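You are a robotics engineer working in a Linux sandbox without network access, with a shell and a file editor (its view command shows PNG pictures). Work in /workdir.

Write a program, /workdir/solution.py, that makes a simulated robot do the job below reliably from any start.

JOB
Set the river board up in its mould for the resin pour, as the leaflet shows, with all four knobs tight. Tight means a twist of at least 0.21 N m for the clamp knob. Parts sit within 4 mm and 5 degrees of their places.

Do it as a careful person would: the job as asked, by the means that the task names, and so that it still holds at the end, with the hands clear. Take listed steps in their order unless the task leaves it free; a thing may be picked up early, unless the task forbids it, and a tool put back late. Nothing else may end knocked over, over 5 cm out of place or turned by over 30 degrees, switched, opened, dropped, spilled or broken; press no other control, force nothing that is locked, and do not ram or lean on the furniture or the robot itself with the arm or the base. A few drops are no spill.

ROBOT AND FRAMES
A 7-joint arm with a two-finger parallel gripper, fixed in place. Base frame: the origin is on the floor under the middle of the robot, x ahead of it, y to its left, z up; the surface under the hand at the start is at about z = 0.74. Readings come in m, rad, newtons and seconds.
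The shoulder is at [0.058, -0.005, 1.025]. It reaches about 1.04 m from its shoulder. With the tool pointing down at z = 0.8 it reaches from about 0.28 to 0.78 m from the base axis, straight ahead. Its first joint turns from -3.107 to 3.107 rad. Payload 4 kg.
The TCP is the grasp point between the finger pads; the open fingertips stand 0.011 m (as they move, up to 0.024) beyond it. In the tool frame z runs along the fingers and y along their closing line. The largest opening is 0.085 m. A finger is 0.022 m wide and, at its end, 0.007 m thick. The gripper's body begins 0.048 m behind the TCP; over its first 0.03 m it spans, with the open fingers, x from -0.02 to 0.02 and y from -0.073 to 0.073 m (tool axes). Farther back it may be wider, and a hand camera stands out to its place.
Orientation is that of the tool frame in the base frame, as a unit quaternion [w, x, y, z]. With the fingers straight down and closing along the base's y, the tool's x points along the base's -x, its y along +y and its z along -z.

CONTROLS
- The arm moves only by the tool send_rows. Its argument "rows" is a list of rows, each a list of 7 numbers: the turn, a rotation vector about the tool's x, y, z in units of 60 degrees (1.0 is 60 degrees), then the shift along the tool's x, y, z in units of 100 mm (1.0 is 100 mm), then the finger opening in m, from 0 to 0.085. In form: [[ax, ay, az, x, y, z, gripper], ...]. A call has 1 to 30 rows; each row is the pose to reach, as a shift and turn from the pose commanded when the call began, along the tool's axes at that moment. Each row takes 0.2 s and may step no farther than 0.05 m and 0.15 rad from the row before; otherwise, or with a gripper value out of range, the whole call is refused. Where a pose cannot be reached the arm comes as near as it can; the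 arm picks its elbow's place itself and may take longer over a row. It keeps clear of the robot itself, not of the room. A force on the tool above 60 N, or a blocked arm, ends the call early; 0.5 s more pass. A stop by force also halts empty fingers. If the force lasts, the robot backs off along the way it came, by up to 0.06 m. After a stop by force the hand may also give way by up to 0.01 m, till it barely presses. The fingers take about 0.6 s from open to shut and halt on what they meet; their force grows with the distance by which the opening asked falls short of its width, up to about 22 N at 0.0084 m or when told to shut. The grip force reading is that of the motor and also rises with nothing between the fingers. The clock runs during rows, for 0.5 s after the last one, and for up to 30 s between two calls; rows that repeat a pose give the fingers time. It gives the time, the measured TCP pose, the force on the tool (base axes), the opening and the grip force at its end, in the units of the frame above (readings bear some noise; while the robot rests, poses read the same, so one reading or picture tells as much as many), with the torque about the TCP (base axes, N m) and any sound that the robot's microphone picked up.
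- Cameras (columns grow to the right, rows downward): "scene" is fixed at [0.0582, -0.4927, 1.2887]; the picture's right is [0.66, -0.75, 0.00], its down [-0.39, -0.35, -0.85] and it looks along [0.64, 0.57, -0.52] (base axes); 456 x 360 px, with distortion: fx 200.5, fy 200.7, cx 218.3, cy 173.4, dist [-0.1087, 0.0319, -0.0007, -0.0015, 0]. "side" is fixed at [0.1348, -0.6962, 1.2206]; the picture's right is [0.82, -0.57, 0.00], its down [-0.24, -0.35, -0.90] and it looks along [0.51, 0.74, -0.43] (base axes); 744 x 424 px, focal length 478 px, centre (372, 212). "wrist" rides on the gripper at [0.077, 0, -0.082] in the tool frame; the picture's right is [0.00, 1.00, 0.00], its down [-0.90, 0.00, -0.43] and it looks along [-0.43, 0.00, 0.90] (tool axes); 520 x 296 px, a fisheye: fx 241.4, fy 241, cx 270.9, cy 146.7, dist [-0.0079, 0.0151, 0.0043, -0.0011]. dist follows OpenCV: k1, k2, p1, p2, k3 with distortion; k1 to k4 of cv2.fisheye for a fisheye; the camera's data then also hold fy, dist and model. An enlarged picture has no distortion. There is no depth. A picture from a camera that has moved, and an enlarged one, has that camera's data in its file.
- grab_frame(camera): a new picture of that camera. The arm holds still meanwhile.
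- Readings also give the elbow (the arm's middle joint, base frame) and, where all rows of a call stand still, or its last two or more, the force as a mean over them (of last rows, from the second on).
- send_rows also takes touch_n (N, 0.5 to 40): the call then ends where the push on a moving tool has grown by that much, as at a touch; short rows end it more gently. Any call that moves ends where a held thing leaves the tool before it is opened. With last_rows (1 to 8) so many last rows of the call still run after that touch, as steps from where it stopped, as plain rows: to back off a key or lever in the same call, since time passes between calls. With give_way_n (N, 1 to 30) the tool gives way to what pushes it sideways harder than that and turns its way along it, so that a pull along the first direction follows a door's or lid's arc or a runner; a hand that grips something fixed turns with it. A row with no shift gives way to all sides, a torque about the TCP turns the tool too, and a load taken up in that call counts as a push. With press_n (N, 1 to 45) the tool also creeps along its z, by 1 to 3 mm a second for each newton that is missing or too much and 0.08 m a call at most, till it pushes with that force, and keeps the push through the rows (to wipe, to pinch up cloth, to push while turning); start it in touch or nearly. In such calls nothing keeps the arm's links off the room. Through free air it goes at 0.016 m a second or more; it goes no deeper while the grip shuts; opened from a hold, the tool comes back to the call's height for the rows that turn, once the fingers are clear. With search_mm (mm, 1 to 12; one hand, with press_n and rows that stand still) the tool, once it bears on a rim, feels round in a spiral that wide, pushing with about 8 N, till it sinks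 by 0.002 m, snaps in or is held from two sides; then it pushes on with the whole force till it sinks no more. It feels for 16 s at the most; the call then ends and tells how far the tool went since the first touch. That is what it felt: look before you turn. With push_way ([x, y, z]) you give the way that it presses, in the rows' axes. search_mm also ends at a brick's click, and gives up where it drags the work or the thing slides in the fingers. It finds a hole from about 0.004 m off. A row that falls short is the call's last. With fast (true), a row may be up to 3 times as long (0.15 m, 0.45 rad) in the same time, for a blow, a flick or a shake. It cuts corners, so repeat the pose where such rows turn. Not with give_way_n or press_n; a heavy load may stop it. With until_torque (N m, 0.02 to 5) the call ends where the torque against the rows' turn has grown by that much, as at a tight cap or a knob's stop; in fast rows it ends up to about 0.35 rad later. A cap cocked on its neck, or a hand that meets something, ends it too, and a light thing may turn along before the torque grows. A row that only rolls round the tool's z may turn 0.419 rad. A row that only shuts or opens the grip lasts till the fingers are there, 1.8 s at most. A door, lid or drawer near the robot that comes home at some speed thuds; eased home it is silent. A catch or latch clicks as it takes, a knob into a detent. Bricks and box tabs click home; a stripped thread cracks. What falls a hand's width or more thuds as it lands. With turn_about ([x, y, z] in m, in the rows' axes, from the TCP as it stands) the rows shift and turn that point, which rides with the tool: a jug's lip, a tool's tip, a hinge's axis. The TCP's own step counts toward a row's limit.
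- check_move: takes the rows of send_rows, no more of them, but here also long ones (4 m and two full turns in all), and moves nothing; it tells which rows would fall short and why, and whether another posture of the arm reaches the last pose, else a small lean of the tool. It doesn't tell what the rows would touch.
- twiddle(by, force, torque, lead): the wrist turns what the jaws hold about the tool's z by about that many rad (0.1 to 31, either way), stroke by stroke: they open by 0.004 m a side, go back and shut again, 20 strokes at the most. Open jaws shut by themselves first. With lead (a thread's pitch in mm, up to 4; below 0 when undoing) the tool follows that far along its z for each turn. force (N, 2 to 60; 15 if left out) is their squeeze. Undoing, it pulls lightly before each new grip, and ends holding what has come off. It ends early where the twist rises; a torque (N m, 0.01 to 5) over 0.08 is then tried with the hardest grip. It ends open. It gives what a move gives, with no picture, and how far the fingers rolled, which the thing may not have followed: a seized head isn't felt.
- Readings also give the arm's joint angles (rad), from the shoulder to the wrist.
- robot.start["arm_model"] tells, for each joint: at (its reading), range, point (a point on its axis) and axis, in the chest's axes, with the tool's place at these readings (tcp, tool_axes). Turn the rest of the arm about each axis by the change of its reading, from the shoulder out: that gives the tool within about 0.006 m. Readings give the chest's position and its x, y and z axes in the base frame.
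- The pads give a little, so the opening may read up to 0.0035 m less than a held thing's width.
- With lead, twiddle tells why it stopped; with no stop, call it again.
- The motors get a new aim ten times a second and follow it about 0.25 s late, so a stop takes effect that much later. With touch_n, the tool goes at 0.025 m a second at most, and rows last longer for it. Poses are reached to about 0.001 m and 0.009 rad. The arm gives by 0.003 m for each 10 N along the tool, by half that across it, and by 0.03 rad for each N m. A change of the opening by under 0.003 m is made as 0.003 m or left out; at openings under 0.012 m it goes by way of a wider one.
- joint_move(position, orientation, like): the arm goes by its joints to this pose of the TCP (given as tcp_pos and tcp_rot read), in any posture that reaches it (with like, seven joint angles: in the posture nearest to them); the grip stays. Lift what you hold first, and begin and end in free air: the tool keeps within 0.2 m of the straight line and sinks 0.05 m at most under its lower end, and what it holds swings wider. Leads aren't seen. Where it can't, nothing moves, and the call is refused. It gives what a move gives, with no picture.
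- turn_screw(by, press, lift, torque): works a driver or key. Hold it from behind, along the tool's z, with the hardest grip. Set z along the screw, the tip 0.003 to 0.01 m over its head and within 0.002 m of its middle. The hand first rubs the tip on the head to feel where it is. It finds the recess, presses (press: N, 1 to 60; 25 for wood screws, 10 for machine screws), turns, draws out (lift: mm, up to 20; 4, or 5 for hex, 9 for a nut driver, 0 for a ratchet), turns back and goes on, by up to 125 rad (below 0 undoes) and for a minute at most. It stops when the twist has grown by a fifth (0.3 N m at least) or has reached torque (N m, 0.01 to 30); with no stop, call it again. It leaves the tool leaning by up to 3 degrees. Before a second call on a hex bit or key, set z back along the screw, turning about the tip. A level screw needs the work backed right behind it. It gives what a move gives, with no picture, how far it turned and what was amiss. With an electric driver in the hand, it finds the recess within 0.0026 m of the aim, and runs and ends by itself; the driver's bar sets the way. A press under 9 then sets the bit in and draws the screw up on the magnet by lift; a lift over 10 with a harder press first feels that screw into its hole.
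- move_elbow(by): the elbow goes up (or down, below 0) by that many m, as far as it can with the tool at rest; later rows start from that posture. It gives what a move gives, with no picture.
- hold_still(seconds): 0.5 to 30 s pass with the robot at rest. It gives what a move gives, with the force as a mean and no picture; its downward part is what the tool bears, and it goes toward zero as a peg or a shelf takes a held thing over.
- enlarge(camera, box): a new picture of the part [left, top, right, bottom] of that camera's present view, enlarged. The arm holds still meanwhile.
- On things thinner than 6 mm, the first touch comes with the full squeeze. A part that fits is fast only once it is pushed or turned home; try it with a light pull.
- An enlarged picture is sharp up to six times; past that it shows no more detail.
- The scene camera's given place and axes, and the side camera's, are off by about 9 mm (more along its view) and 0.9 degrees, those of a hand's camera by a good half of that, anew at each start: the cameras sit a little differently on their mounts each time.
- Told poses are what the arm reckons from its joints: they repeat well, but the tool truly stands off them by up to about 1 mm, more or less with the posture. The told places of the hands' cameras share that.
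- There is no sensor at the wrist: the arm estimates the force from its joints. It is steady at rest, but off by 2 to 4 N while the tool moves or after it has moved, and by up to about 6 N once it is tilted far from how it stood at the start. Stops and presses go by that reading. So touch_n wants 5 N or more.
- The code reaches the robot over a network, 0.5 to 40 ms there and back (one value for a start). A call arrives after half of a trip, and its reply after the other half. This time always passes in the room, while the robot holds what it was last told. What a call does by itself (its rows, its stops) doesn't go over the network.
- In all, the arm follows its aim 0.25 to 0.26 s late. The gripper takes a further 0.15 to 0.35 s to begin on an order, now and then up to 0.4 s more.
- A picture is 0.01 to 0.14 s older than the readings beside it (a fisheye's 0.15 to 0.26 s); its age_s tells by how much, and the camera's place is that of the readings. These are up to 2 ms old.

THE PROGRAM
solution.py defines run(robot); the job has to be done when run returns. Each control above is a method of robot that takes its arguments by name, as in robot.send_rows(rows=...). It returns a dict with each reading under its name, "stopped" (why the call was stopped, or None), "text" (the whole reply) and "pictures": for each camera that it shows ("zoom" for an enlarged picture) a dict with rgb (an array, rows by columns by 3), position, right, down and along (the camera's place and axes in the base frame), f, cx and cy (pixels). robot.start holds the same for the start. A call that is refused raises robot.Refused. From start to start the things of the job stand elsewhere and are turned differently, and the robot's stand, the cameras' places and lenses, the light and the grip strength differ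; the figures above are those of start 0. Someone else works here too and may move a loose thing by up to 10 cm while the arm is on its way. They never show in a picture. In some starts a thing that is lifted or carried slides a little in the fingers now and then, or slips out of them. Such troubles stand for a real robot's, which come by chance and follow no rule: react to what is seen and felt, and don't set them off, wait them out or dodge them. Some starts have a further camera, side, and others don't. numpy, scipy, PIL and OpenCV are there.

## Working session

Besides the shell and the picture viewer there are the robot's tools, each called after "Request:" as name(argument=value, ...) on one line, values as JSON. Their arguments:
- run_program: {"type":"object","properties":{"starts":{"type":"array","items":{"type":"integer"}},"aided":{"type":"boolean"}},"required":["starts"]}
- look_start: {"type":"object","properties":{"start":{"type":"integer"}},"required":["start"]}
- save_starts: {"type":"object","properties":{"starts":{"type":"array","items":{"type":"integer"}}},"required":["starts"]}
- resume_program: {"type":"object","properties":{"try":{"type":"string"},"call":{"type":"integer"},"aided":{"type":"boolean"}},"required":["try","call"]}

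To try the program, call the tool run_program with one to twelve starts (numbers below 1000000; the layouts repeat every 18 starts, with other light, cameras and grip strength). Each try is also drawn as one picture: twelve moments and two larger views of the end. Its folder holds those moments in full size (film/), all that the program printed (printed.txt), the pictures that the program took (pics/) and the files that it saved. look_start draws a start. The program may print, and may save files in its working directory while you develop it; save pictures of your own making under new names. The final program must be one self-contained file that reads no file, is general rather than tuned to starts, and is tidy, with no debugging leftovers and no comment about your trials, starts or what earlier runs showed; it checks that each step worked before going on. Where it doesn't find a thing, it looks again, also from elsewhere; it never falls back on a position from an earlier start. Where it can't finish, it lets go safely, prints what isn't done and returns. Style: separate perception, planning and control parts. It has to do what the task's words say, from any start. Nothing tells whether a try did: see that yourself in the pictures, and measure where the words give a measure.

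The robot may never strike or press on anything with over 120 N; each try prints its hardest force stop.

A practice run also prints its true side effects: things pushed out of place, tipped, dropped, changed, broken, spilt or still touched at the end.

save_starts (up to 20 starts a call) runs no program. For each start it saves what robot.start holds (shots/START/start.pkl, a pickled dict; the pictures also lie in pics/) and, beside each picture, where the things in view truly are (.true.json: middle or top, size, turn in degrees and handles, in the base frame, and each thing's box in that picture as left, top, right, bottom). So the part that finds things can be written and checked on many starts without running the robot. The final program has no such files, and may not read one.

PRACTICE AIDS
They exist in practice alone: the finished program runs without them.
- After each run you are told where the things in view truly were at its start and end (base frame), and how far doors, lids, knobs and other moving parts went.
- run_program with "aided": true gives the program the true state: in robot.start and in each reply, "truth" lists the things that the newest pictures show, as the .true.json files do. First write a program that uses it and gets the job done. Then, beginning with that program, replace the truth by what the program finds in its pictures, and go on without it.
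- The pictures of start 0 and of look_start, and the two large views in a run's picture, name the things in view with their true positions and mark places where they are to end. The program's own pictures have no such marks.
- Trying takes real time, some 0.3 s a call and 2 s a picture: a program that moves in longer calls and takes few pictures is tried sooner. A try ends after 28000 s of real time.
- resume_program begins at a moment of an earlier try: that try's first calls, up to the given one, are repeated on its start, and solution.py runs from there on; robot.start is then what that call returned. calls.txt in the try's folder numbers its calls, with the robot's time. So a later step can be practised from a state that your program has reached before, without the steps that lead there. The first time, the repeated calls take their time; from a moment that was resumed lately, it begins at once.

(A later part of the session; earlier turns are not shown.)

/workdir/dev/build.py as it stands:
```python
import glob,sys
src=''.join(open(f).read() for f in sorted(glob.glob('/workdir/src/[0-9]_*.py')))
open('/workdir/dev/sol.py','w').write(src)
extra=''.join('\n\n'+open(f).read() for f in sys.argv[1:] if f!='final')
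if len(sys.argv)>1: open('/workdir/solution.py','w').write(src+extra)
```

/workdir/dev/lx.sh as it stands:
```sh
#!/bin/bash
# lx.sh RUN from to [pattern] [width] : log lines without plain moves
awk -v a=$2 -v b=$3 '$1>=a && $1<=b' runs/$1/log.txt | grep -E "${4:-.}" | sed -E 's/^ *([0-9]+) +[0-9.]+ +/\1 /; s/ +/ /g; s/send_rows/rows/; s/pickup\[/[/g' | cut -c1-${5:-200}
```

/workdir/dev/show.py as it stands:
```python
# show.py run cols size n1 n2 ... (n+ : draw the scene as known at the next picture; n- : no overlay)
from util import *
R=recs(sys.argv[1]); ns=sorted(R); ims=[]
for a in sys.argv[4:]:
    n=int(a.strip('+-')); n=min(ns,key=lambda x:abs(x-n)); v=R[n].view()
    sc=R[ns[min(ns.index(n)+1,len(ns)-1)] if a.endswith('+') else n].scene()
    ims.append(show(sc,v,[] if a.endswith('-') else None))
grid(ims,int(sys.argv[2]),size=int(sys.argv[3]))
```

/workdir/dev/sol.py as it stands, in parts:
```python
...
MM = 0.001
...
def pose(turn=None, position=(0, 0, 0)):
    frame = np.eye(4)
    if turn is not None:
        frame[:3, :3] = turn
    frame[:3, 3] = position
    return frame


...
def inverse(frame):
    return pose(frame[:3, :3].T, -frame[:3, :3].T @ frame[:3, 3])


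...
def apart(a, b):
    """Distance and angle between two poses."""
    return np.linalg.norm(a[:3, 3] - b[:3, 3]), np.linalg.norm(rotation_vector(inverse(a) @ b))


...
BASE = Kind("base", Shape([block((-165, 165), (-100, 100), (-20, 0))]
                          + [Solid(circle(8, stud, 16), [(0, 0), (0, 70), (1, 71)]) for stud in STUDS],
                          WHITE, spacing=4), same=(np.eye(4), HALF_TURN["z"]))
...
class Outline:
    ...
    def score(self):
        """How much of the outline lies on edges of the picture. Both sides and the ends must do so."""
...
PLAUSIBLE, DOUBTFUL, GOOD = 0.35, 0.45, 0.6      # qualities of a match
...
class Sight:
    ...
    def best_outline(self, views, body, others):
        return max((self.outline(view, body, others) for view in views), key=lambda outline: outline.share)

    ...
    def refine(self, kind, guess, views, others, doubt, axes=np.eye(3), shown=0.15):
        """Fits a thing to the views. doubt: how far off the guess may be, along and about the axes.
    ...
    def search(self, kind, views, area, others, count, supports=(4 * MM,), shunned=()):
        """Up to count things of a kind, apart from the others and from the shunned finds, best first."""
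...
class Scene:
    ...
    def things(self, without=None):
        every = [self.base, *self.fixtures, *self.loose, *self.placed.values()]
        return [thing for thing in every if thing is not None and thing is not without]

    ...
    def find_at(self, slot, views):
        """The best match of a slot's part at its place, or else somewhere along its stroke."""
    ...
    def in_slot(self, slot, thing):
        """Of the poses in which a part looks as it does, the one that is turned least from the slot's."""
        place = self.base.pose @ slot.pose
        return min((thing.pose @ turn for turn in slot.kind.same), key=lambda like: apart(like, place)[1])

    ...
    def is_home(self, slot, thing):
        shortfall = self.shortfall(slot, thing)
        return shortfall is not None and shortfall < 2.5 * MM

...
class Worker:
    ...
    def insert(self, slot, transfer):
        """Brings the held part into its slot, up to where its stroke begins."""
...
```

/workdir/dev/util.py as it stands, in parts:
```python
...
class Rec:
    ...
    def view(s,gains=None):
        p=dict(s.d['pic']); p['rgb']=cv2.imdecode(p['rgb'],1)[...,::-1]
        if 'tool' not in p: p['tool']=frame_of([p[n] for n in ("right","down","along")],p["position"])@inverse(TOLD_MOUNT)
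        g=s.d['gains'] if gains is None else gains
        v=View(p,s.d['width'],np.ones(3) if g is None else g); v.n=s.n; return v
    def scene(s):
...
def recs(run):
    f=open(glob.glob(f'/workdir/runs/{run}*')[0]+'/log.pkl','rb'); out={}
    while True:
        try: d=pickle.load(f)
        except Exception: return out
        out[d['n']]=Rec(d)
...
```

```bash
cd /workdir && grep -n "" runs/033_start3022/log.txt | grep -E "fill \[slot (key|pad)" | head -8 | cut -c1-100; bash dev/lx.sh 033_start3022 270 480 '' 190 | grep -vE "move_elbow" | grep -E "moved|lower ->|press|insert|release|!|find_at|search|fill|review|F \[[^]]*-[0-9][0-9]\.|F \[[^]]*-[5-9]\." | awk 'NR<=80'
```

```text
230: 226  388.9  > fill [slot key[0. 3.]] 
262: 257  432.2  > fill [slot key[-48.  -3.]] 
315: 307  526.2  > fill [slot key[-48.  -3.]] 
328: 317  551.4  > fill [slot key[-48.  -3.]] 
340: 327  564.1  > fill [slot key[-48.  -3.]] 
369: 355  598.0  > fill [slot key[-48.  -3.]] 
453: 426  739.1  > fill [slot key[-48.  -3.]] 
537: 497  883.2  > fill [slot key[-48.  -3.]] 
271 > insert [slot key[-48. -3.] transfer[[(-0.0 0.0 19.3 | 180.0 0.0 180.0) w15.1 b20 o37.1 c0.39] goal(577.2 276.4 775.0 | 179.9 0.0 -0.0) o25.1 c0.39]] 
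274 moved -1.5 -0.9 2.0 0.0 -1.1 0.4 0.76
277 < lower -> 0.0140 
278 . rows 2 {'press_n': 10, 'search_mm': 3} (580.3 278.2 801.9 | -0.2 -5.0 179.8) w15.7 F [-2.5 3.7 5. ] q [ 0. 1.4 0.8 -0.5] clock: 490.0 | tcp_pos: [0.5803, 0.2782, 0.8019] | tcp_rot: [0.
280 moved 0.2 0.1 -4.1 0.0 10.5 0.6 0.67
284 moved -0.3 0.2 0.1 0.1 0.2 -0.1 0.75
286 . rows 4 (578.3 278.3 823.3 | 0.8 9.9 179.0) w16.0 F [-6.6 0.7 13.8] q [-0. 1. 1.3 -0.4] 
287 < lower -> 0.0023 
287 > release [0.0251] 
295 < find_at slot key[-48. -3.] -> key(579.7 280.3 774.9 | 0.3 0.2 -0.1)q0.28 
301 < find_at slot key[-48. -3.] -> key(575.1 281.0 782.1 | -0.7 0.2 0.5)q0.24 
307 < find_at slot key[-48. -3.] -> key(576.7 275.3 774.9 | 1.4 -0.3 -0.0)q0.14 
307 < search key -> [key(580.8 279.4 799.6 | 1.1 5.0 0.3)q0.65] 2.0s
307 ! fill the key doesn't sit fast in its place
307 > fill [slot key[-48. -3.]] 
313 < search bar -> [bar(588.7 82.3 808.0 | -0.1 0.0 -0.1)q0.37 bar(592.8 60.8 771.4 | -0.2 0.0 90.1)q0.35] 10.7s
313 review [v310 v313] key(581.2 278.9 797.5 | 1.3 0.1 0.1)q0.58 gone [bar(609.4 21.8 755.8 | 0.1 -0.0 -0.0)q0.39] 11.2s
317 ! pick the key isn't where it was
317 ! fill the key isn't where it was
317 > fill [slot key[-48. -3.]] 
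323 review [v320 v323] key(580.6 279.0 796.9 | 2.0 0.0 0.0)q0.52 gone [] 0.7s
327 ! pick the key isn't where it was
327 ! fill the key isn't where it was
327 > fill [slot key[-48. -3.]] 
333 review [v330 v333] key(580.8 279.9 798.6 | 1.5 5.4 1.6)q0.74 gone [] 0.4s
338 . rows 7 {'press_n': 8} (602.4 258.7 830.4 | 1.1 -0.0 -179.7) w0.0 F [0.4 3.3 0.1] q [ 0. 1.2 1.1 -0.4] 
345 < search key -> [key(580.7 279.0 798.5 | 1.5 5.0 0.3)q0.69] 
345 review [v342 v345] key(604.8 263.9 774.8 | 1.7 -0.0 -0.0)q0.07 gone [key(604.8 263.9 774.8 | 1.7 -0.0 -0.0)q0.07] 1.1s
351 review [v348 v351] key(581.2 279.1 797.7 | 1.2 0.1 0.1)q0.57 gone [] 0.7s
355 ! pick the key isn't where it was
355 ! fill the key isn't where it was
355 > fill [slot key[-48. -3.]] 
361 review [v358 v361] key(580.8 279.0 800.1 | 1.0 7.2 -0.5)q0.64 gone [] 0.5s
369 > insert [slot key[-48. -3.] transfer[[(0.0 0.0 19.3 | 0.0 0.0 180.0) w15.1 b20 o37.1 c0.14] goal(577.5 276.7 775.0 | 0.2 -0.0 0.0) o25.1 c0.14]] 
372 moved -0.5 -0.6 0.2 -0.0 0.0 0.5 0.60
376 < lower -> 0.0148 
377 . rows 2 {'press_n': 10, 'search_mm': 3} (578.5 276.7 803.4 | -0.0 1.3 179.4) w15.7 F [-0.2 2.6 0. ] q [ 0. 1.2 1. -0.5] stopped in row 2: it sank and bears again, or is held from two si
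379 moved -4.4 -0.1 -3.3 0.4 -23.1 -0.4 0.71
383 moved 0.1 0.1 -0.1 0.0 0.0 -0.0 0.71
387 < lower -> 0.0151 
388 . rows 2 {'press_n': 10, 'search_mm': 3} (575.0 273.6 799.4 | 3.7 -20.9 179.6) w15.2 F [-1.5 0.5 8.1] q [ 0.1 1.7 0.4 -0.8] clock: 668.0 | tcp_pos: [0.575, 0.2736, 0.7994] | tcp_rot: [-0
390 moved -0.9 0.1 -1.4 -0.0 0.1 0.5 0.54
394 moved 5.2 -0.1 1.2 -0.1 14.4 -0.5 0.72
398 < lower -> 0.0173 
399 . rows 2 {'press_n': 10, 'search_mm': 3} (572.8 279.4 800.2 | -2.8 -10.5 177.4) w15.2 F [ 0.5 -0.4 1.8] q [ 0.1 1.5 0.7 -0.7] stopped in row 2: it sank and bears again, or is held from t
401 moved 0.1 0.4 1.2 0.0 0.1 0.9 0.57
405 moved -0.8 -0.7 -2.4 -0.0 6.5 -0.5 0.73
408 < lower -> 0.0178 
409 . rows 2 {'press_n': 10, 'search_mm': 3} (577.9 277.0 802.5 | 0.5 -3.4 179.8) w15.2 F [0.9 0.5 0.4] q [-0. 1.3 0.9 -0.5] stopped in row 2: it sank and bears again, or is held from two si
411 moved -0.7 0.3 -0.7 -0.0 5.7 -0.4 0.69
412 ! insert the key didn't go in
412 ! fill the key didn't go in
415 moved -0.0 -0.3 0.0 0.0 0.1 0.5 0.68
418 < lower -> -0.0010 
418 > release [0.0252] 
426 > fill [slot key[-48. -3.]] 
432 review [v429 v432] key(477.8 -77.7 762.7 | 8.8 -0.0 -0.2)q0.73 gone [] 0.8s
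440 > insert [slot key[-48. -3.] transfer[[(0.0 0.0 19.3 | 0.0 0.0 180.0) w15.1 b20 o37.1 c0.04] goal(577.1 276.4 775.0 | -0.2 0.0 0.0) o25.1 c0.04]] 
443 moved -0.5 0.1 0.4 0.0 0.3 -0.1 0.64
447 < lower -> 0.0133 
448 . rows 2 {'press_n': 10, 'search_mm': 3} (578.5 280.2 806.1 | 1.0 -0.2 -179.8) w15.7 F [-5.8 -2.9 7.1] q [ 0. 1.3 1. -0.5] clock: 782.7 | tcp_pos: [0.5785, 0.2802, 0.8061] | tcp_rot: [-0
450 moved 1.3 -0.2 1.3 0.0 13.9 0.4 0.73
454 moved -0.2 0.2 0.2 -0.0 0.1 -0.3 0.66
458 < lower -> 0.0192 
459 . rows 2 {'press_n': 10, 'search_mm': 3} (579.6 279.9 805.6 | 0.6 8.7 -179.8) w16.0 F [1.1 0.3 0.4] q [ 0. 1.1 1.2 -0.4] stopped in row 2: it sank and bears again, or is held from two si
461 moved -0.0 -0.5 1.8 -0.1 7.1 -0.1 0.63
465 moved 0.0 0.0 -0.1 -0.1 -0.0 -0.3 0.66
469 < lower -> 0.0172 
470 . rows 2 {'press_n': 10, 'search_mm': 3} (586.4 277.4 808.1 | 3.7 20.4 -179.9) w16.3 F [0.1 2.2 6.5] q [-0. 0.6 1.6 -0.3] clock: 834.4 | tcp_pos: [0.5864, 0.2774, 0.8081] | tcp_rot: [0.0
472 moved 0.0 0.0 0.0 0.0 0.0 0.0 0.66
476 moved -1.0 -0.2 -1.5 0.0 0.3 0.0 0.38
480 < lower -> 0.0141 
```

```bash
cd /workdir && bash dev/lx.sh 033_start3022 150 296 '' 200 | grep -E "find_at|lower|push_home|moved|^2[789][0-9] . rows|touch.*w0" | head -70; python dev/show.py 033_start3022 3 560 226- 257- 274 280 284 295-
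```

```text
153 < find_at slot short wall[-131. 0.] -> short wall(578.9 361.4 781.0 | 0.3 0.1 0.1)q0.84 
171 moved -0.4 0.1 0.1 0.1 -0.0 -0.3 0.65
172 > lower [(609.9 206.5 786.7 | -89.8 -0.0 179.9) 0.0400] 
174 < lower -> 0.0006 
176 > push_home [slot pale slab[ 0. 47.] pale slab(608.7 231.2 770.7 | -89.7 -0.0 -0.0)q0.65] 
181 . rows 6 {'touch_n': 8} (593.5 231.5 797.7 | -0.0 0.1 179.9) w0.0 F [-0.4 1.4 1.1] q [ 0. 1.3 1. -0.4] 
182 . rows 13 {'touch_n': 8} (617.4 231.2 797.7 | -0.0 0.3 179.9) w0.0 F [-4.2 -0.3 1.6] q [ 0. 1.2 1. -0.4] 
190 < find_at slot pale slab[ 0. 47.] -> pale slab(627.4 230.9 770.8 | -90.0 -0.0 -0.0)q0.78 
208 moved 0.2 0.4 -0.4 -0.1 -0.0 1.3 0.71
209 > lower [(553.2 254.3 786.0 | -88.3 -0.1 -179.9) 0.0400] 
211 < lower -> 0.0002 
213 > push_home [slot dark slab[ 0. -47.] dark slab(552.2 231.5 770.3 | -89.7 -0.2 0.3)q0.71] 
217 . rows 6 {'touch_n': 8} (572.4 232.3 798.2 | 0.3 0.2 -180.0) w0.0 F [ 0.2 -0.3 1.8] q [-0.1 1.4 0.9 -0.5] 
218 . rows 13 {'touch_n': 8} (548.3 231.6 797.8 | 0.2 -0.2 180.0) w0.0 F [3.8 1.4 0.5] q [-0.1 1.5 0.8 -0.5] 
226 < find_at slot dark slab[ 0. -47.] -> dark slab(532.1 230.1 770.8 | -90.0 -0.0 0.1)q0.73 
243 moved -0.4 0.8 -0.2 -0.0 0.2 -1.0 0.78
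244 > lower [(581.6 231.7 794.6 | -0.6 0.1 -180.0) 0.0200] 
246 < lower -> 0.0190 
249 moved -0.5 -0.1 -0.9 -0.1 0.0 -0.0 0.39
257 < find_at slot key[0. 3.] -> key(584.6 227.8 774.8 | 0.5 -0.7 -0.8)q0.67 
270 . rows 1 (425.6 85.8 778.1 | -80.5 -5.3 -179.3) w15.2 F [ 1. 2. -1.1] q [ 0.3 2.1 0.4 -1.5] 
271 . rows 5 (426.1 85.9 838.3 | -80.5 -5.1 -179.1) w15.2 F [ 0. 0.8 -0.7] q [ 0.4 2.1 0.6 -1.5] 
272 . rows 13 (577.4 247.0 887.9 | -0.1 -0.2 -180.0) w15.2 F [ 0.8 1.6 -1. ] q [-0. 1.3 1.1 -0.5] 
274 moved -1.5 -0.9 2.0 0.0 -1.1 0.4 0.76
275 . rows 1 (578.4 276.3 878.3 | 0.3 -1.4 -179.9) w15.2 F [ 1.2 0.3 -1.5] q [-0. 1.2 1.1 -0.5] 
275 > lower [(578.0 275.6 795.6 | 0.4 -1.4 180.0) 0.0200] 
276 . rows 4 (578.7 276.2 819.1 | 0.3 -1.4 -179.9) w15.2 F [ 0.4 0.2 -1.1] q [-0. 1.3 1. -0.5] 
277 . rows 12 {'touch_n': 10} (578.6 276.6 809.6 | 0.2 -1.5 -179.9) w15.2 F [-0.7 1.7 -1.7] q [-0. 1.3 0.9 -0.5] stopped in row 7: TOUCH 
277 < lower -> 0.0140 
278 . rows 2 {'press_n': 10, 'search_mm': 3} (580.3 278.2 801.9 | -0.2 -5.0 179.8) w15.7 F [-2.5 3.7 5. ] q [ 0. 1.4 0.8 -0.5] clock: 490.0 | tcp_pos: [0.5803, 0.2782, 0.8019] | tcp_rot: [0.002, 0.999
280 moved 0.2 0.1 -4.1 0.0 10.5 0.6 0.67
281 . rows 7 (582.0 274.8 874.6 | 0.4 -5.0 179.8) w15.7 F [-0.6 1.1 -2.4] q [ 0. 1.3 1. -0.5] 
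282 . rows 3 (581.4 246.3 885.8 | 0.9 9.5 179.8) w15.7 F [ 1.1 0.2 -2.7] q [-0. 1. 1.4 -0.4] 
284 moved -0.3 0.2 0.1 0.1 0.2 -0.1 0.75
285 . rows 1 (581.8 276.2 874.2 | 1.0 9.4 179.7) w15.7 F [ 0.8 0.1 -2.1] q [-0. 1. 1.4 -0.4] 
285 > lower [(581.0 276.2 791.2 | 1.2 9.4 179.9) 0.0200] 
286 . rows 4 (578.3 278.3 823.3 | 0.8 9.9 179.0) w16.0 F [-6.6 0.7 13.8] q [-0. 1. 1.3 -0.4] 
287 . rows 12 {'touch_n': 10} (584.5 278.4 793.5 | 1.4 8.6 -179.8) w18.9 F [0.6 0.6 0.1] q [-0. 1. 1.2 -0.4] stopped in row 12: TOUCH 
287 < lower -> 0.0023 
288 . rows 1 (584.6 278.5 792.6 | 1.4 8.6 -179.8) w25.6 F [0.5 0.9 0.4] q [-0. 1. 1.2 -0.4] 
289 . rows 4 (591.5 278.4 842.3 | 1.4 8.6 -179.8) w25.6 F [ 0.7 1.1 -1.1] q [-0. 1. 1.3 -0.4] 
290 . rows 5 (509.8 241.7 983.1 | 24.4 -12.1 -179.8) w25.6 F [ 0.5 1.1 -0.7] q [-0.1 1.6 0.9 -0.1] 
293 . rows 2 (542.5 169.0 984.0 | 24.4 -12.1 -179.8) w25.6 F [-0.5 0.9 -2.2] q [-0.1 1.6 0.9 0.1] 
295 < find_at slot key[-48. -3.] -> key(579.7 280.3 774.9 | 0.3 0.2 -0.1)q0.28 
296 . rows 7 (498.3 211.2 979.2 | 70.2 -8.7 171.5) w25.6 F [-0.2 1. -0.6] q [-0.3 1.7 0.9 0.6] 
```

View /workdir/tmp/m.png

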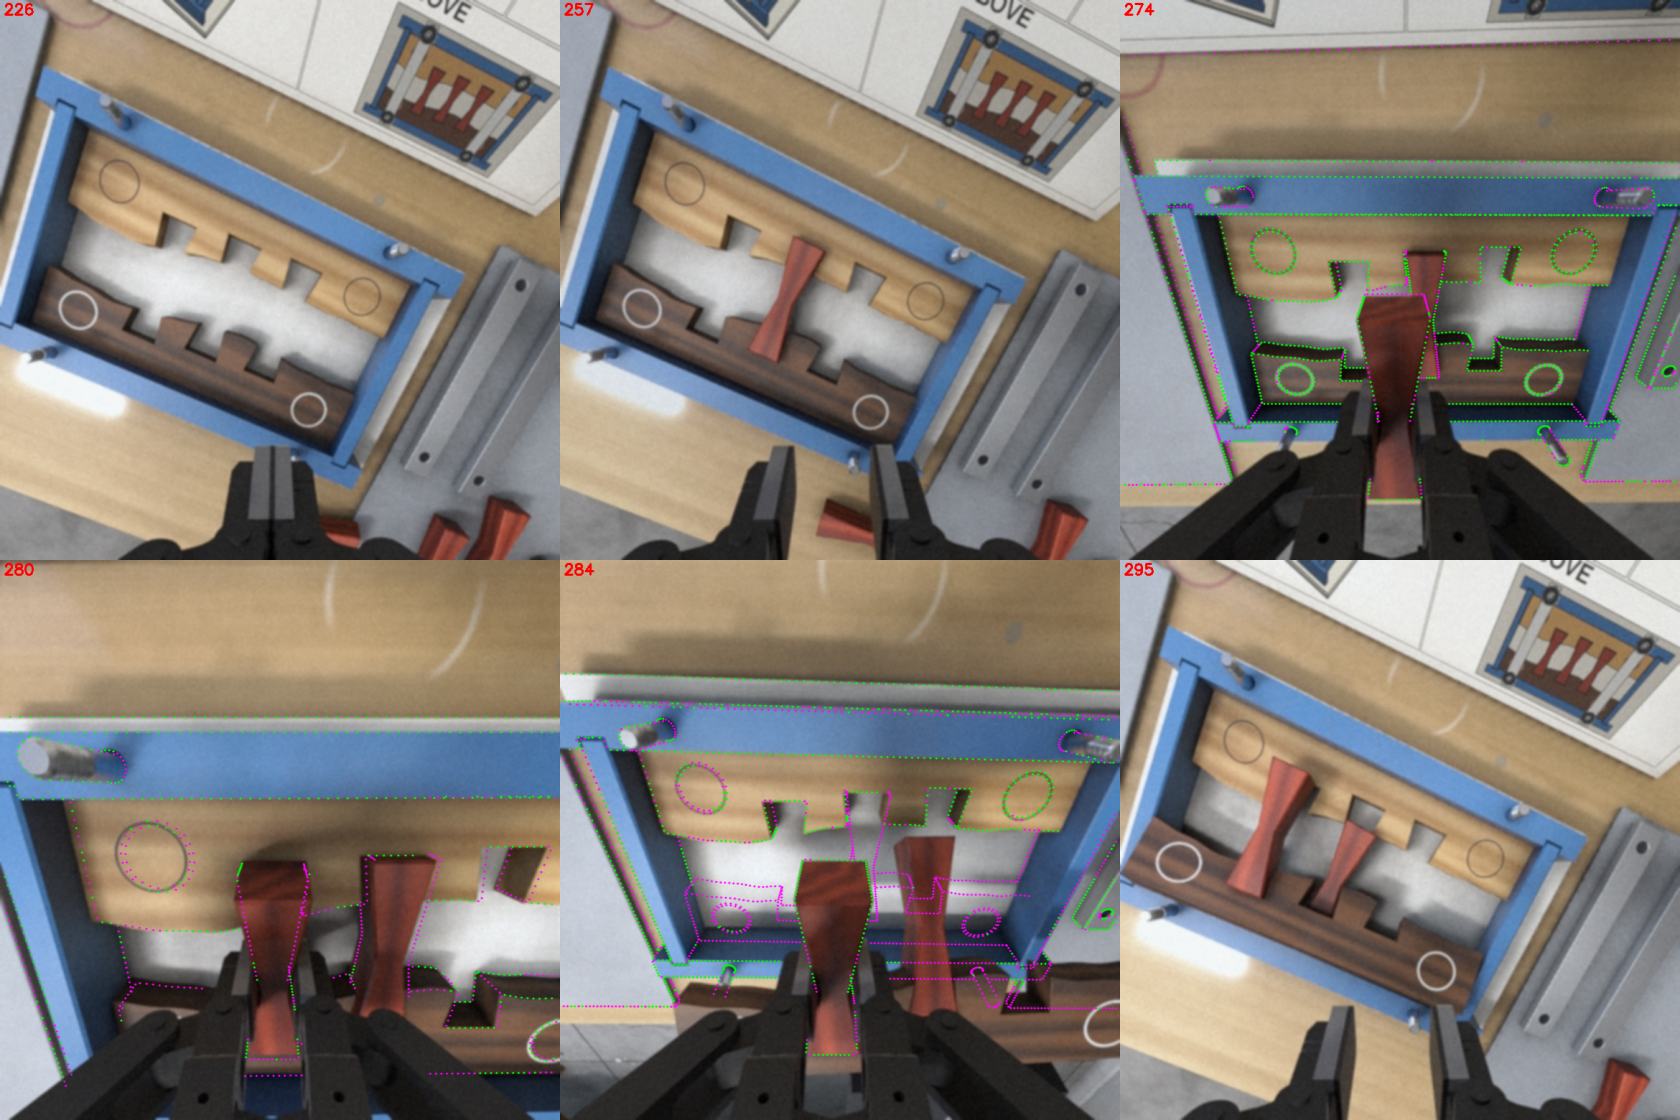

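```bash
cd /workdir && cat > tmp/ins.py <<'EOF'
import sys,re,glob,collections
rows=collections.defaultdict(list)
for run in sorted(sum((glob.glob(f'runs/{r}_*') for r in sys.argv[1:]),[])):
    cur=None
    for l in open(run+'/log.txt'):
        p=l.split(None,2)
        if len(p)<3 or not p[0].isdigit(): continue
        n,t=int(p[0]),p[2].strip()
        m=re.match(r'> insert \[slot ([a-z ]+)\[',t)
        if m: cur=dict(kind=m.group(1),run=run[5:].replace('_start','/'),n=n,ev=[],feel=False); continue
        if cur is None: continue
        if t.startswith('< lower'): cur['ev'].append('L%.0f'%(float(t.split('->')[1].split()[0])*1000)); cur['z']=None
        elif 'search_mm' in t:
            m=re.search(r'went ([\d.]+) m',t)
            cur['ev'].append('F'+('s' if 'it sank' in t else 'g' if 'gave up' in t or 'slid' in t or 'drag' in t else 'n')); cur['feel']=True
        elif t.startswith('moved') and cur['feel']:
            cur['ev'][-1]+='(%.0f)'%float(t.split()[5]); cur['feel']=False
        elif t.startswith('> release') or t.startswith('! insert'):
            if t.startswith('!'): cur['ev'].append('X')
            rows[cur['kind']].append(cur); cur=None
for k,L in rows.items():
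    nl=lambda c: sum(e[0]=='L' for e in c['ev'])
    print(f"== {k}: {len(L)} inserts; straight in {sum(len(c['ev'])==1 for c in L)}; one feel {sum(len(c['ev'])==2 and c['ev'][-1]!='X' for c in L)}; relifts {sum(nl(c)>1 or c['ev'][-1:]==['X'] for c in L)}")
    print('   '+'; '.join(f"{c['run']}@{c['n']} "+' '.join(c['ev']) for c in L if (nl(c)>1 or c['ev'][-1:]==['X']) and c['ev']!=['X'] and not (c['run']=='033/3022' and c['n']>300) and not (c['run']=='033/3014' and c['n']>100)))
EOF
python tmp/ins.py 027 028 033 | fold -w 220; grep -h search_mm runs/033_*/log.txt | sed -E 's/.*\] (stopped in row [0-9]+: )?//' | sed -E 's/[0-9.]+/N/g' | cut -c1-10 >/dev/null; grep -h search_mm runs/033_start3022/log.txt | sed -n 2p; grep -h search_mm runs/033_start3014/log.txt | sed -n 2p
```

```text
== long wall: 71 inserts; straight in 31; one feel 36; relifts 7
   028/1010@75 L58 Fs(0) L2; 033/3014@76 L64 Fs(-2) X; 033/3017@43 L65 Fs(-3) L49 Fn(0)
== short wall: 64 inserts; straight in 47; one feel 6; relifts 11
   027/67@232 L26 Fs(8) L-0; 027/70@108 L39 Fs(-7) L-1; 028/1001@102 L39 Fn(-0) L27 Fn(-3) L15 Fn(0) L10 Fs(-0); 028/1001@167 L38 Fn(2) L0; 028/1002@106 L23 Fn(16) L1; 028/1003@321 L18 Fn(16) L1; 028/1010@170 L36 Fs(7) L
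1; 028/48@104 L16 Fn(16) L0; 028/48@146 L20 Fn(-0) L-2; 033/3017@120 L38 Fs(6) L2; 033/3019@190 L14 Fs(16) L0
== pale slab: 33 inserts; straight in 33; one feel 0; relifts 1
   
== dark slab: 32 inserts; straight in 30; one feel 2; relifts 0
   
== key: 105 inserts; straight in 87; one feel 7; relifts 11
   028/1010@390 L16 Fs(-11) L-1; 033/3022@271 L14 Fn(10) L2
== pad: 129 inserts; straight in 125; one feel 0; relifts 4
   
== bar: 62 inserts; straight in 29; one feel 29; relifts 4
   027/50@454 L23 Fs(3) L11 Fs(3) L18 Fs(-0) L32 Fs(3) X; 027/54@465 L9 Fs(4) L1; 028/1001@478 L14 Fs(0) L29 Fs(1) L29 Fs(-0); 028/1003@687 L16 Fs(3) L2
== knob: 120 inserts; straight in 118; one feel 2; relifts 0
   
  84  186.0    . send_rows 2 {'press_n': 10, 'search_mm': 3} (501.4 274.1 800.1 | 89.8 14.7 -179.6) w17.9 F [-1.3  1.   1.8] q [0.2 1.4 1.1 0.9] stopped in row 2: it sank and bears again, or is held from two sides; the commanded pose is now the measured one clock: 186.0 | tcp_pos: [0.5014, 0.2741, 0.8001] | tcp_rot: [0.088, 0.703, 0.7, -0.093] | contact_force: [-1.3, 1.0, 1.8] | mean force: [-0.42, 1.11, 1.8] | torque: [0.1, -0.22, 0.14] | width: 0.0179 | finger_force: 22.6 | joint angles: [0.77, 0.871, 0.183, 1.382, 0.07, 1.058, 0.887] | elbow: [0.2959, 0.2201, 1.295] | joints allow a turn about the tool's z of: [4.712, -2.793] | the tool went since the first touch: [0.0001, 0.0, -0.0239] | chest position: [0.0002, 0.0001, 1.0249] | chest axes: [[1.0, 0.0, 0.0], [0.0, 1.0, 0.0], [0.0, 0.0, 1.0]] | stopped in row 2: it sank and bears again, or is held from two sides; the commanded pose is now the measured one
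  84  179.0    . send_rows 2 {'press_n': 10, 'search_mm': 3} (501.2 185.6 855.3 | 90.3 15.8 179.5) w18.0 F [-0.5  0.8  2.6] q [0.  1.6 1.1 0.9] stopped in row 2: it sank and bears again, or is held from two sides; the commanded pose is now the measured one clock: 179.0 | tcp_pos: [0.5012, 0.1856, 0.8553] | tcp_rot: [0.101, 0.698, 0.703, -0.094] | contact_force: [-0.5, 0.8, 2.6] | mean force: [-2.36, 1.42, 4.47] | torque: [0.08, 0.13, 0.23] | width: 0.018 | finger_force: 38.4 | joint angles: [0.553, 0.691, 0.005, 1.552, 0.274, 1.052, 0.876] | elbow: [0.291, 0.1359, 1.349] | joints allow a turn about the tool's z of: [5.061, -2.793] | the tool went since the first touch: [-0.0012, 0.0012, -0.0108] | chest position: [0.0001, 0.0002, 1.0248] | chest axes: [[1.0, 0.0, 0.0], [0.0, 1.0, 0.0], [0.0, 0.0, 1.0]] | stopped in row 2: it sank and bears again, or is held from two sides; the commanded pose is now the measured one
```

```bash
cd /workdir && f() { bash dev/lx.sh $1 $2 $3 'rows|moved|find_at|release' 175 | sed -E 's/ q \[[^]]*\]//; s/stopped in row/st/; s/clock.*//; s/; the comm.*//' ; }; f 033_start3017 50 72; echo; f 028_start1010 82 88; echo; f 027_start50 460 486; echo;  f 028_start1001 484 510
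```

```text
50 . rows 2 {'press_n': 10, 'search_mm': 3} (563.1 132.6 867.9 | 92.2 1.1 179.5) w17.9 F [ 0.1 0.7 -0.1] st 2: it sank and bears again, or is h
52 moved -0.2 0.1 1.3 0.0 -3.4 -0.1 0.93
53 . rows 2 (561.0 132.7 881.8 | 92.8 1.9 179.9) w17.9 F [ -3.1 1.4 -15.2] 
54 . rows 1 (532.2 128.9 908.7 | 90.2 -3.6 179.6) w17.9 F [ 2.2 1.3 -0.1] 
55 . rows 2 {'touch_n': 15} (531.0 129.1 956.9 | 90.3 -3.5 179.7) w17.9 F [-1. 0.5 -1. ] 
56 . rows 2 (528.6 129.2 898.8 | 90.1 -3.1 -179.5) w17.9 F [-0.3 0.7 -0.3] 
58 moved -0.0 -0.1 0.8 -0.0 -0.4 0.3 0.91
59 . rows 1 (558.1 128.7 887.0 | 90.8 -3.7 -179.7) w17.9 F [ 0. 0.6 -2.2] 
60 . rows 2 (558.1 128.8 879.9 | 90.6 -3.8 -179.9) w17.9 F [2.1 2.3 0.3] 
61 . rows 2 (559.0 128.6 880.3 | 90.8 -3.6 -179.7) w17.9 F [ 0.4 3.2 -0.5] 
62 . rows 20 {'touch_n': 10} (559.1 129.6 856.1 | 90.6 -3.5 -179.9) w17.9 F [ 0.1 3.4 -1. ] st 10: TOUCH 
63 . rows 2 {'press_n': 10, 'search_mm': 3} (558.7 129.8 805.3 | 88.9 -3.3 179.6) w18.5 F [ 8.4 -1. 5.9] 
65 moved -0.6 0.2 -0.3 0.0 0.2 -1.2 0.56
65 > release [0.0280] 
66 . rows 1 (558.6 129.7 805.2 | 89.1 -3.3 179.6) w28.3 F [ 1.7 1.6 -0.4] 
67 . rows 4 (554.2 128.0 850.7 | 88.1 -3.4 -179.9) w28.3 F [-0.6 2.3 -0.7] 
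68 . rows 14 (413.5 149.5 985.8 | 17.6 -12.0 -179.9) w28.3 F [-1.5 2.2 1.1] 
71 . rows 2 (437.4 73.0 985.4 | 17.6 -11.9 -179.9) w28.3 F [0.9 1.8 1.2] 

82 . rows 20 {'touch_n': 10} (450.4 131.1 856.5 | -90.0 -0.2 -179.9) w18.0 F [-1.6 -1.6 -0.1] st 8: TOUCH 
83 . rows 2 {'press_n': 10, 'search_mm': 3} (450.1 129.3 826.8 | -90.0 2.6 -177.9) w18.0 F [ 1.4 -1. -2.4] st 2: it sank and bears again, or i
85 moved 0.0 0.1 -0.1 0.0 0.3 0.2 0.76
86 . rows 5 (449.4 129.2 882.2 | -89.9 2.8 -177.9) w18.0 F [-0.6 -1. -2.5] 
87 . rows 1 (480.0 130.5 893.9 | -90.0 0.4 -179.9) w18.0 F [ 0.1 -0.8 -4. ] 

460 . rows 2 (596.0 86.7 863.1 | 90.2 -0.3 -179.8) w22.4 F [-1.1 -2.5 -1.6] 
461 . rows 14 {'touch_n': 10} (597.1 86.6 851.1 | 89.9 -0.6 -179.9) w22.0 F [-2.2 -1.6 1.5] st 7: TOUCH 
462 . rows 2 {'press_n': 10, 'search_mm': 3} (595.7 86.9 838.7 | 90.5 -0.1 179.3) w22.0 F [-1. -0.7 -1.2] st 2: it sank and bears again, or is
464 moved -0.2 0.4 -1.6 0.0 3.4 0.0 0.83
465 . rows 3 (595.3 86.8 870.7 | 90.5 -0.2 179.2) w22.0 F [ 0.3 -2.3 -2.5] 
466 . rows 1 (565.4 87.5 881.2 | 90.2 3.1 -180.0) w22.0 F [ 0.2 0.2 -2.5] 
468 moved -0.0 -0.1 -0.2 -0.0 0.2 0.0 0.85
469 . rows 1 (596.1 87.6 868.9 | 90.1 3.2 -180.0) w22.0 F [-1.6 0.1 -1.5] 
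470 . rows 2 (595.7 87.4 860.8 | 90.0 3.2 179.9) w22.0 F [-1.1 1.7 1. ] 
471 . rows 14 {'touch_n': 10} (596.3 88.2 837.7 | 90.1 2.8 179.8) w22.0 F [-1.9 -1.3 1.9] st 10: TOUCH 
472 . rows 2 {'press_n': 10, 'search_mm': 3} (594.9 87.9 837.1 | 89.5 2.3 177.8) w22.0 F [ 1.7 -2.2 -1.9] st 2: it sank and bears again, or is
474 moved -0.1 0.1 -0.4 0.0 3.1 -0.1 0.80
475 . rows 3 (594.5 87.5 869.5 | 89.3 2.6 177.9) w22.0 F [-1.9 -1.2 -2.4] 
476 . rows 1 (565.5 88.2 880.6 | 89.8 6.6 180.0) w22.0 F [-0.3 -1.5 -1.7] 
478 moved 0.4 -0.0 -0.2 -0.0 0.2 -0.0 0.82
479 . rows 1 (595.6 88.4 868.3 | 89.8 6.7 -179.9) w22.0 F [-1.9 -1.8 -1.1] 
480 . rows 2 (595.7 87.7 860.9 | 89.8 6.6 180.0) w22.0 F [ 0. -1.4 -1.9] 
481 . rows 14 {'touch_n': 10} (595.5 88.7 843.7 | 89.8 6.8 -179.8) w22.0 F [2.1 0. 0.9] st 9: TOUCH 
482 . rows 2 {'press_n': 10, 'search_mm': 3} (595.3 90.4 836.8 | 89.8 8.4 180.0) w22.0 F [-1.7 -1.7 0.4] st 2: it sank and bears again, or is h
484 moved 0.5 -0.1 0.6 -0.0 -0.5 0.1 0.63
485 . rows 3 (595.9 89.6 868.2 | 89.8 8.3 180.0) w22.0 F [ 0.5 0.5 -2.2] 
486 . rows 1 (565.7 87.2 881.2 | 89.8 6.2 180.0) w22.0 F [ 0. 0.1 -1.2] 

484 . rows 2 (479.7 34.5 863.4 | -0.2 -0.1 -179.9) w22.0 F [ 0.5 -0.1 -1.1] 
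485 . rows 14 {'touch_n': 10} (480.2 34.8 842.2 | -0.1 -0.5 -180.0) w22.0 F [ 0.2 -0.5 -1.8] st 9: TOUCH 
486 . rows 2 {'press_n': 10, 'search_mm': 3} (479.0 34.5 837.2 | -0.0 -2.2 -179.2) w22.0 F [-0.1 0.2 0.8] st 2: it sank and bears again, or is 
488 moved -0.1 0.1 -1.4 -0.0 0.5 -0.0 0.69
489 . rows 3 (478.8 34.4 870.9 | -0.0 -2.2 -179.2) w22.0 F [ 0.2 -0.3 -3.6] 
490 . rows 1 (480.7 63.9 881.8 | -0.1 0.5 179.9) w22.0 F [ 1. 0.2 -1.5] 
492 moved -0.1 0.0 -0.8 -0.0 0.2 -0.0 0.72
493 . rows 1 (480.4 34.8 868.6 | 0.0 0.5 180.0) w22.0 F [ 0.9 0.3 -1.6] 
494 . rows 2 (480.3 34.3 861.1 | -0.3 0.5 180.0) w22.0 F [ 1.1 1.9 -0.1] 
495 . rows 14 {'touch_n': 10} (480.6 34.4 855.2 | 0.0 0.3 -179.9) w22.0 F [ 0.3 2.4 -1.7] st 6: TOUCH 
496 . rows 2 {'press_n': 10, 'search_mm': 3} (482.5 35.4 837.3 | 0.6 6.3 179.7) w22.0 F [0.7 0.2 2.2] st 2: it sank and bears again, or is held
498 moved 0.5 -0.1 0.9 -0.0 1.2 0.2 0.82
499 . rows 3 (482.4 35.0 868.6 | 0.6 6.3 179.7) w22.0 F [ 1.2 -0.9 -3.8] 
500 . rows 1 (480.2 63.0 881.0 | 0.1 1.7 -179.7) w22.0 F [ 1.4 -1.2 -2.4] 
502 moved 0.0 -0.0 0.1 0.0 -0.1 -0.0 0.86
503 . rows 1 (480.5 34.0 869.6 | -0.1 1.7 -179.8) w22.0 F [ 0.7 0. -2.1] 
504 . rows 2 (480.3 33.9 861.7 | -0.1 1.8 -179.8) w22.0 F [ 0.5 -0.8 -0.5] 
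505 . rows 14 {'touch_n': 10} (480.7 34.0 855.6 | -0.3 1.1 -179.9) w22.0 F [ 0.2 0. -1.6] st 6: TOUCH 
506 . rows 2 {'press_n': 10, 'search_mm': 3} (480.0 35.1 827.5 | 0.2 1.5 179.9) w22.0 F [1.1 0.4 1.8] st 2: it sank and bears again, or is held
508 moved -0.4 0.0 0.2 -0.0 -0.1 -0.1 0.81
508 > release [0.0314] 
509 . rows 1 (480.4 35.1 827.6 | 0.2 1.5 179.9) w31.2 F [-0.2 0. -0.5] 
510 . rows 4 (482.0 35.2 877.9 | 0.3 1.5 179.9) w31.2 F [ 0.7 0.3 -1.5] 
```

```bash
cd /workdir && cat dev/resume.py; cat dev/util.py; cat dev/fake.py; cat tmp/fa.py; sed -n 80,90p runs/033_start3014/calls.txt | cut -c1-150
```

```text
# resume.py RUN call [extra.py]: writes solution.py that resumes with the scene as logged at the picture at/after that call
from util import *
import base64
R=recs(sys.argv[1]); n=int(sys.argv[2]); ns=sorted(R)
d=R[min(x for x in ns if x>=n)].d
s=int(sys.argv[1].split('start')[1])
if R[ns[0]].d.get('start'): st=R[ns[0]].d['start']
else: st=pickle.load(open(f'shots/{s}/start.pkl','rb'))
state=dict(mount=d['mount'].tolist(),table=float(d['table']),top=d['top'].tolist(),gains=d['gains'].tolist(),n=n,
  things=[(a,b,P.tolist(),float(q),w) for a,b,P,q,w in d['things']],
  start=json.loads(json.dumps({k:st[k] for k in ('arm_model','chest axes','chest position')},default=lambda x:x.tolist())))
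code='''
_STATE=%r
def _restore(job):
    w=job.worker; sc=job.scene; S=_STATE; _D['n']=S['n']
    sc.sight.mount=np.array(S['mount']); sc.sight.table=S['table']; sc.sight.top=np.float32(S['top']); w.gains=np.array(S['gains'])
    w.arm.opening=w.arm.width
    kinds={k.name:k for k in (BASE,LEAFLET,*KIT)}; slots=list(itertools.chain(*STEPS.values()))
    for tag,name,P,q,wd in S['things']:
        P=np.array(P); k=kinds.get(name) or min(TRAYS,key=lambda k:abs(k.shape.size[1]-wd)); t=Thing(k.shape,P,k,q)
        if k is BASE: sc.base=t
        elif tag=='fix': sc.fixtures.append(t)
        elif tag=='loose': sc.loose.append(t)
        elif tag=='held': w.held=t; w.arm.opening=0
        else: sc.placed[min((x for x in slots if x.kind is k),key=lambda x:np.linalg.norm((sc.base.pose@x.pose)[:3,3]-P[:3,3]))]=t
Job.begin=_restore
_run2=run
def run(robot):
    for k,v in _STATE['start'].items(): robot.start.setdefault(k,v)
    robot.start.update(_STATE['start'])
    _run2(robot)
''' % state
open('dev/_res.py','w').write(code)
os.system('python dev/build.py dev/hook.py dev/_res.py '+' '.join(sys.argv[3:]))
import os,sys,pickle,json,time,glob
os.system('python /workdir/dev/build.py')
sys.path.insert(0,'/workdir/dev')
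from sol import *
np.set_printoptions(precision=3,suppress=True,linewidth=200)
def draw(view,outlines,k=2,crop=None):
    im=cv2.resize(view.image[...,::-1].clip(0,255).astype(np.uint8),None,fx=k,fy=k,interpolation=cv2.INTER_CUBIC)
    for o in outlines:
        if not len(o.pixels): continue
        hits=(o.weights*np.exp(-0.5*(o.offsets/o.slack[:,None])**2)).max(1)
        for p,h in zip(o.pixels,hits):
            cv2.circle(im,tuple(((p+0.5)*k*16-8).astype(int)),14,(0,255,0) if h>0.4 else (255,0,255),-1,cv2.LINE_AA,4)
    return im
def grid(ims,cols,out='tmp/m.png',size=None):
    if size: ims=[cv2.resize(i,None,fx=size/max(i.shape[:2]),fy=size/max(i.shape[:2]),interpolation=cv2.INTER_AREA) for i in ims]
    h=max(i.shape[0] for i in ims); w=max(i.shape[1] for i in ims)
    m=np.zeros((h*((len(ims)+cols-1)//cols),w*cols,3),np.uint8)
    for n,i in enumerate(ims): m[n//cols*h:n//cols*h+i.shape[0],n%cols*w:n%cols*w+i.shape[1]]=i
    cv2.imwrite(out,m)
def truth(s):
    d={}
    for f in glob.glob(f'/workdir/shots/{s%18}/pics/*.true.json'):
        for t in json.load(open(f))['things']: d[tuple(t['centre'])]=t
    return list(d.values())
def vec(T): return np.r_[T[:3,3],rotation_vector(T)]*1000
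def load010(s):
    res=pickle.load(open('/workdir/tmp/mounts.pkl','rb'))
    res[6]=(TOLD_MOUNT@spin(np.array([7.4,3.3,-7.0])*1e-3,np.array([4.8,0.3,-10.7])*1e-3),spin(-90*DEG*Z,(0.48,0.08,0.76)))
    log=pickle.load(open(f'/workdir/runs/010_start{s}/log.pkl','rb'))
    return res[s][0],res[s][1],log
def loadpic(f):
    c=json.load(open(f[:-4]+'.json')); c['rgb']=cv2.imread(f)[...,::-1].copy()
    return c

def views010(log,tag='s'):
    g=white_balance([l['pic'] for l in log if l['tag']=='s'])
    return [View(l['pic'],l['width'],g) for l in log if l['tag']==tag]

KINDS={k.name:k for k in (BASE,LEAFLET,*KIT)}
class Rec:
    "one logged picture, with the scene as it was known just before it"
    def __init__(s,d):
        s.d=d; s.n=d['n']; s.truth=d['truth']
    def view(s,gains=None):
        p=dict(s.d['pic']); p['rgb']=cv2.imdecode(p['rgb'],1)[...,::-1]
        if 'tool' not in p: p['tool']=frame_of([p[n] for n in ("right","down","along")],p["position"])@inverse(TOLD_MOUNT)
        g=s.d['gains'] if gains is None else gains
        v=View(p,s.d['width'],np.ones(3) if g is None else g); v.n=s.n; return v
    def scene(s):
        sc=Scene(); sc.sight.mount=s.d['mount']; sc.sight.table=s.d['table']; sc.sight.top=s.d['top']; sc.held=None
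        slots=list(itertools.chain(*STEPS.values()))
        for tag,name,P,q,w in s.d['things']:
            k=KINDS.get(name) or min(TRAYS,key=lambda k:abs(k.shape.size[1]-w)); t=Thing(k.shape,P.copy(),k,q)
            if k is BASE: sc.base=t
            elif tag=='fix': sc.fixtures.append(t)
            elif tag=='loose': sc.loose.append(t)
            elif tag=='held': sc.held=t
            else: sc.placed[min((x for x in slots if x.kind is k),key=lambda x:np.linalg.norm((sc.base.pose@x.pose)[:3,3]-P[:3,3]))]=t
        return sc
def recs(run):
    f=open(glob.glob(f'/workdir/runs/{run}*')[0]+'/log.pkl','rb'); out={}
    while True:
        try: d=pickle.load(f)
        except Exception: return out
        out[d['n']]=Rec(d)
def show(sc,v,things=None,k=1.5,label=''):
    allt=sc.things()+([Thing(sc.held.shape,v.tool@sc.held.pose,sc.held.kind)] if sc.held else [])
    O=[sc.sight.outline(v,t,allt) for t in (allt if things is None else things)]
    im=draw(v,O,k); cv2.putText(im,f'{v.n} {label}',(5,20),0,0.7,(0,0,255),2); return im
def v6(T): return '(%.1f %.1f %.1f | %s)' % (*(T[:3, 3] * 1000), ' '.join('%.1f' % a for a in Rotation.from_matrix(T[:3, :3]).as_euler('ZYX', degrees=True)))
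def hover(R,n,k=1.5):
    "redo the hover measurement on picture n"
    v=R[n].view(); sc=R[n].scene(); sc.held=sc.sight.in_hand(sc.held,v); return sc,v
from util import *
class Fake:
    class Refused(Exception): pass
    def __init__(s,R,n):
        s.R=R; s.n=n; d=R[n]; s.T=d.view().tool; s.w=0.05; s.start=dict(R[min(R)].d['start']); s.K=Kinematics(s.start); s.start.update(s.reply())
    def reply(s,stopped=None):
        return dict(tcp_pos=s.T[:3,3],tcp_rot=np.roll(Rotation.from_matrix(s.T[:3,:3]).as_quat(),1),width=s.w,contact_force=[0,0,0],stopped=stopped,**{'joint angles':s.K.solve(s.T)[0]})
    def send_rows(s,rows,**k):
        r=np.array(rows); assert 1<=len(r)<=30 and 0<=r[:,6].min() and r[:,6].max()<=0.085
        d=np.diff(np.vstack([np.zeros(7),r]),axis=0); assert np.linalg.norm(d[:,3:6],axis=1).max()<0.5
        s.T=s.T@spin(r[-1,:3]*60*DEG,r[-1,3:6]/10); s.w=max(r[-1,6],0.02); print('rows',len(r),k,v6(s.T),s.w); return s.reply()
    def hold_still(s,seconds): return s.reply()
    def twiddle(s,**k): print('twiddle',k); return s.reply('torque asked')
    def enlarge(s,**k):
        p=dict(s.R[s.n].d['pic']); p['rgb']=cv2.imdecode(p['rgb'],1)[...,::-1]; return dict(pictures=dict(zoom=p))
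def job_at(run,n):
    R=recs(run); n=min(R,key=lambda x:abs(x-n)); F=Fake(R,n); J=Job(F); sc=R[n].scene(); J.scene.__dict__.update(sc.__dict__); J.worker.sight=sc.sight; J.worker.gains=R[n].d['gains']; return J,F
# find_at on the checking views: true slot quality, next (empty) slot quality, shortfall verdicts
import sys; sys.path.insert(0,'dev')
from util import *
import re
slots=list(itertools.chain(*STEPS.values()))
for run in sys.argv[1:]:
    R=recs(run); out=[]
    for line in open(glob.glob(f'runs/{run}*')[0]+'/log.txt'):
        m=re.match(r'\s*(\d+).*< find_at slot (.*?)\[\s*(\S+)\s+(\S+)\s*\] ->.*q(\S+)',line)
        if not m: continue
        n=int(m[1]); ns=[k for k in sorted(R) if k<=n][-2:]
        slot=min((s for s in slots if s.kind.name==m[2]),key=lambda s:np.linalg.norm(s.pose[:2,3]*1000-(float(m[3]),float(m[4]))))
        sc=R[ns[0]].scene(); V=[R[k].view() for k in ns]
        f=sc.find_at(slot,V); home=sc.is_home(slot,f); s=f'{slot.kind.name[:3]}{float(m[5])*100:.0f}>{f.quality*100:.0f}{"" if home else "!"}'
        i=slots.index(slot)
        if i+1<len(slots) and slots[i+1] not in sc.placed:
            sc.claim(slot,f); e=sc.find_at(slots[i+1],V)
            if e.quality>0.2: s+=f'/{e.quality*100:.0f}{"FALSE" if sc.shortfall(slots[i+1],e) is not None else ""}'
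        out.append(s)
    print(run[-7:],' '.join(out),flush=True)
80 171.3 s enlarge
81 172.9 s send_rows
82 173.8 s send_rows
83 175.8 s send_rows
84 179.0 s send_rows
85 180.2 s hold_still
86 180.2 s enlarge
87 182.2 s send_rows
88 182.9 s send_rows
89 184.6 s send_rows
90 185.3 s send_rows
```

```bash
cd /workdir && cat > tmp/aud.py <<'EOF'
# full audit on all checking views: false alarms, base fit
import sys; sys.path.insert(0,'dev')
from util import *
import re
for run in sys.argv[1:]:
    R=recs(run); out=[]; bq=[]; bd=[]; low=collections.defaultdict(list); cnt=0
    for line in open(glob.glob(f'runs/{run}*')[0]+'/log.txt'):
        m=re.match(r'\s*(\d+).*< find_at slot (.*?)\[\s*(\S+)\s+(\S+)\s*\] ->.*q(\S+)',line)
        if not m: continue
        n=int(m[1]); ns=[k for k in sorted(R) if k<=n][-2:]; nxt=[k for k in sorted(R) if k>n]
        if not nxt or m[2]=='knob': continue
        sc=R[nxt[0]].scene(); V=[R[k].view() for k in ns]
        b=sc.sight.refine(BASE,sc.base.pose,V,sc.things(sc.base),(4*MM,4*MM,1e-6,1e-6,1e-6,0.03)); bq.append(b.quality); bd.append(apart(b.pose,sc.base.pose)[0]*1000)
        for slot,part in list(sc.placed.items()):
            best=sc.sight.best_outline(V,part,sc.things(part))
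            if best.share>0.5:
                cnt+=1
                if best.score()<GOOD:
                    f=sc.find_at(slot,V); low[slot.kind.name].append(f.quality)
                    if not sc.is_home(slot,f): out.append(f'{n}:{slot.kind.name} sh{best.share:.2f} s{best.score():.2f} q{f.quality:.2f} {(inverse(sc.base.pose@slot.pose)@sc.in_slot(slot,f))[:3,3].round(4)*1000}')
    print(run[-7:],cnt,'base q min %.2f dmax %.1f'%(min(bq),max(bd)),{k:(len(v),round(min(v),2)) for k,v in low.items()},*out,flush=True)
EOF
(python tmp/aud.py 033_start1012 033_start1998 033_start2088 033_start3017 033_start3009 > tmp/a1.txt &  python tmp/aud.py 033_start3019 033_start3020 033_start3038 033_start3039 033_start3053 > tmp/a2.txt; wait); cat tmp/a1.txt tmp/a2.txt | sed 's/np.float64//g; s/np.float32//g' | cut -c1-420
```

```text
art1012 170 base q min 0.48 dmax 0.1 {'short wall': (21, (0.26)), 'long wall': (13, (0.64)), 'pad': (6, (0.7)), 'key': (7, (0.64)), 'bar': (1, (0.57))} 478:short wall sh0.55 s0.42 q0.26 [-0.6 -1.5  0.4]
art1998 112 base q min 0.55 dmax 0.2 {'short wall': (3, (0.69)), 'long wall': (13, (0.67)), 'key': (1, (0.66)), 'dark slab': (2, (0.5)), 'bar': (2, (0.62)), 'pale slab': (1, (0.61))}
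art2088 112 base q min 0.54 dmax 0.3 {'long wall': (8, (0.7)), 'short wall': (4, (0.67)), 'pale slab': (1, (0.62)), 'dark slab': (1, (0.58)), 'bar': (1, (0.62))}
art3017 112 base q min 0.59 dmax 0.0 {'long wall': (10, (0.7)), 'short wall': (2, (0.69))}
art3009 112 base q min 0.62 dmax 0.1 {'short wall': (1, (0.88)), 'long wall': (5, (0.77))}
art3019 108 base q min 0.54 dmax 0.0 {'long wall': (19, (0.53)), 'short wall': (1, (0.79)), 'key': (13, (0.52)), 'bar': (1, (0.64))}
art3020 125 base q min 0.63 dmax 0.0 {'short wall': (1, (0.86)), 'long wall': (10, (0.77)), 'pad': (4, (0.54)), 'pale slab': (1, (0.57))}
art3038 113 base q min 0.56 dmax 0.0 {'short wall': (7, (0.75)), 'long wall': (7, (0.67)), 'pale slab': (8, (0.5)), 'key': (17, (0.46)), 'dark slab': (7, (0.52)), 'bar': (1, (0.68))}
art3039 124 base q min 0.56 dmax 0.1 {'long wall': (10, (0.71)), 'key': (9, (0.49)), 'bar': (2, (0.61)), 'pale slab': (1, (0.57)), 'dark slab': (1, (0.55))}
art3053 112 base q min 0.43 dmax 0.2 {'long wall': (8, (0.78)), 'short wall': (1, (0.81))}
```

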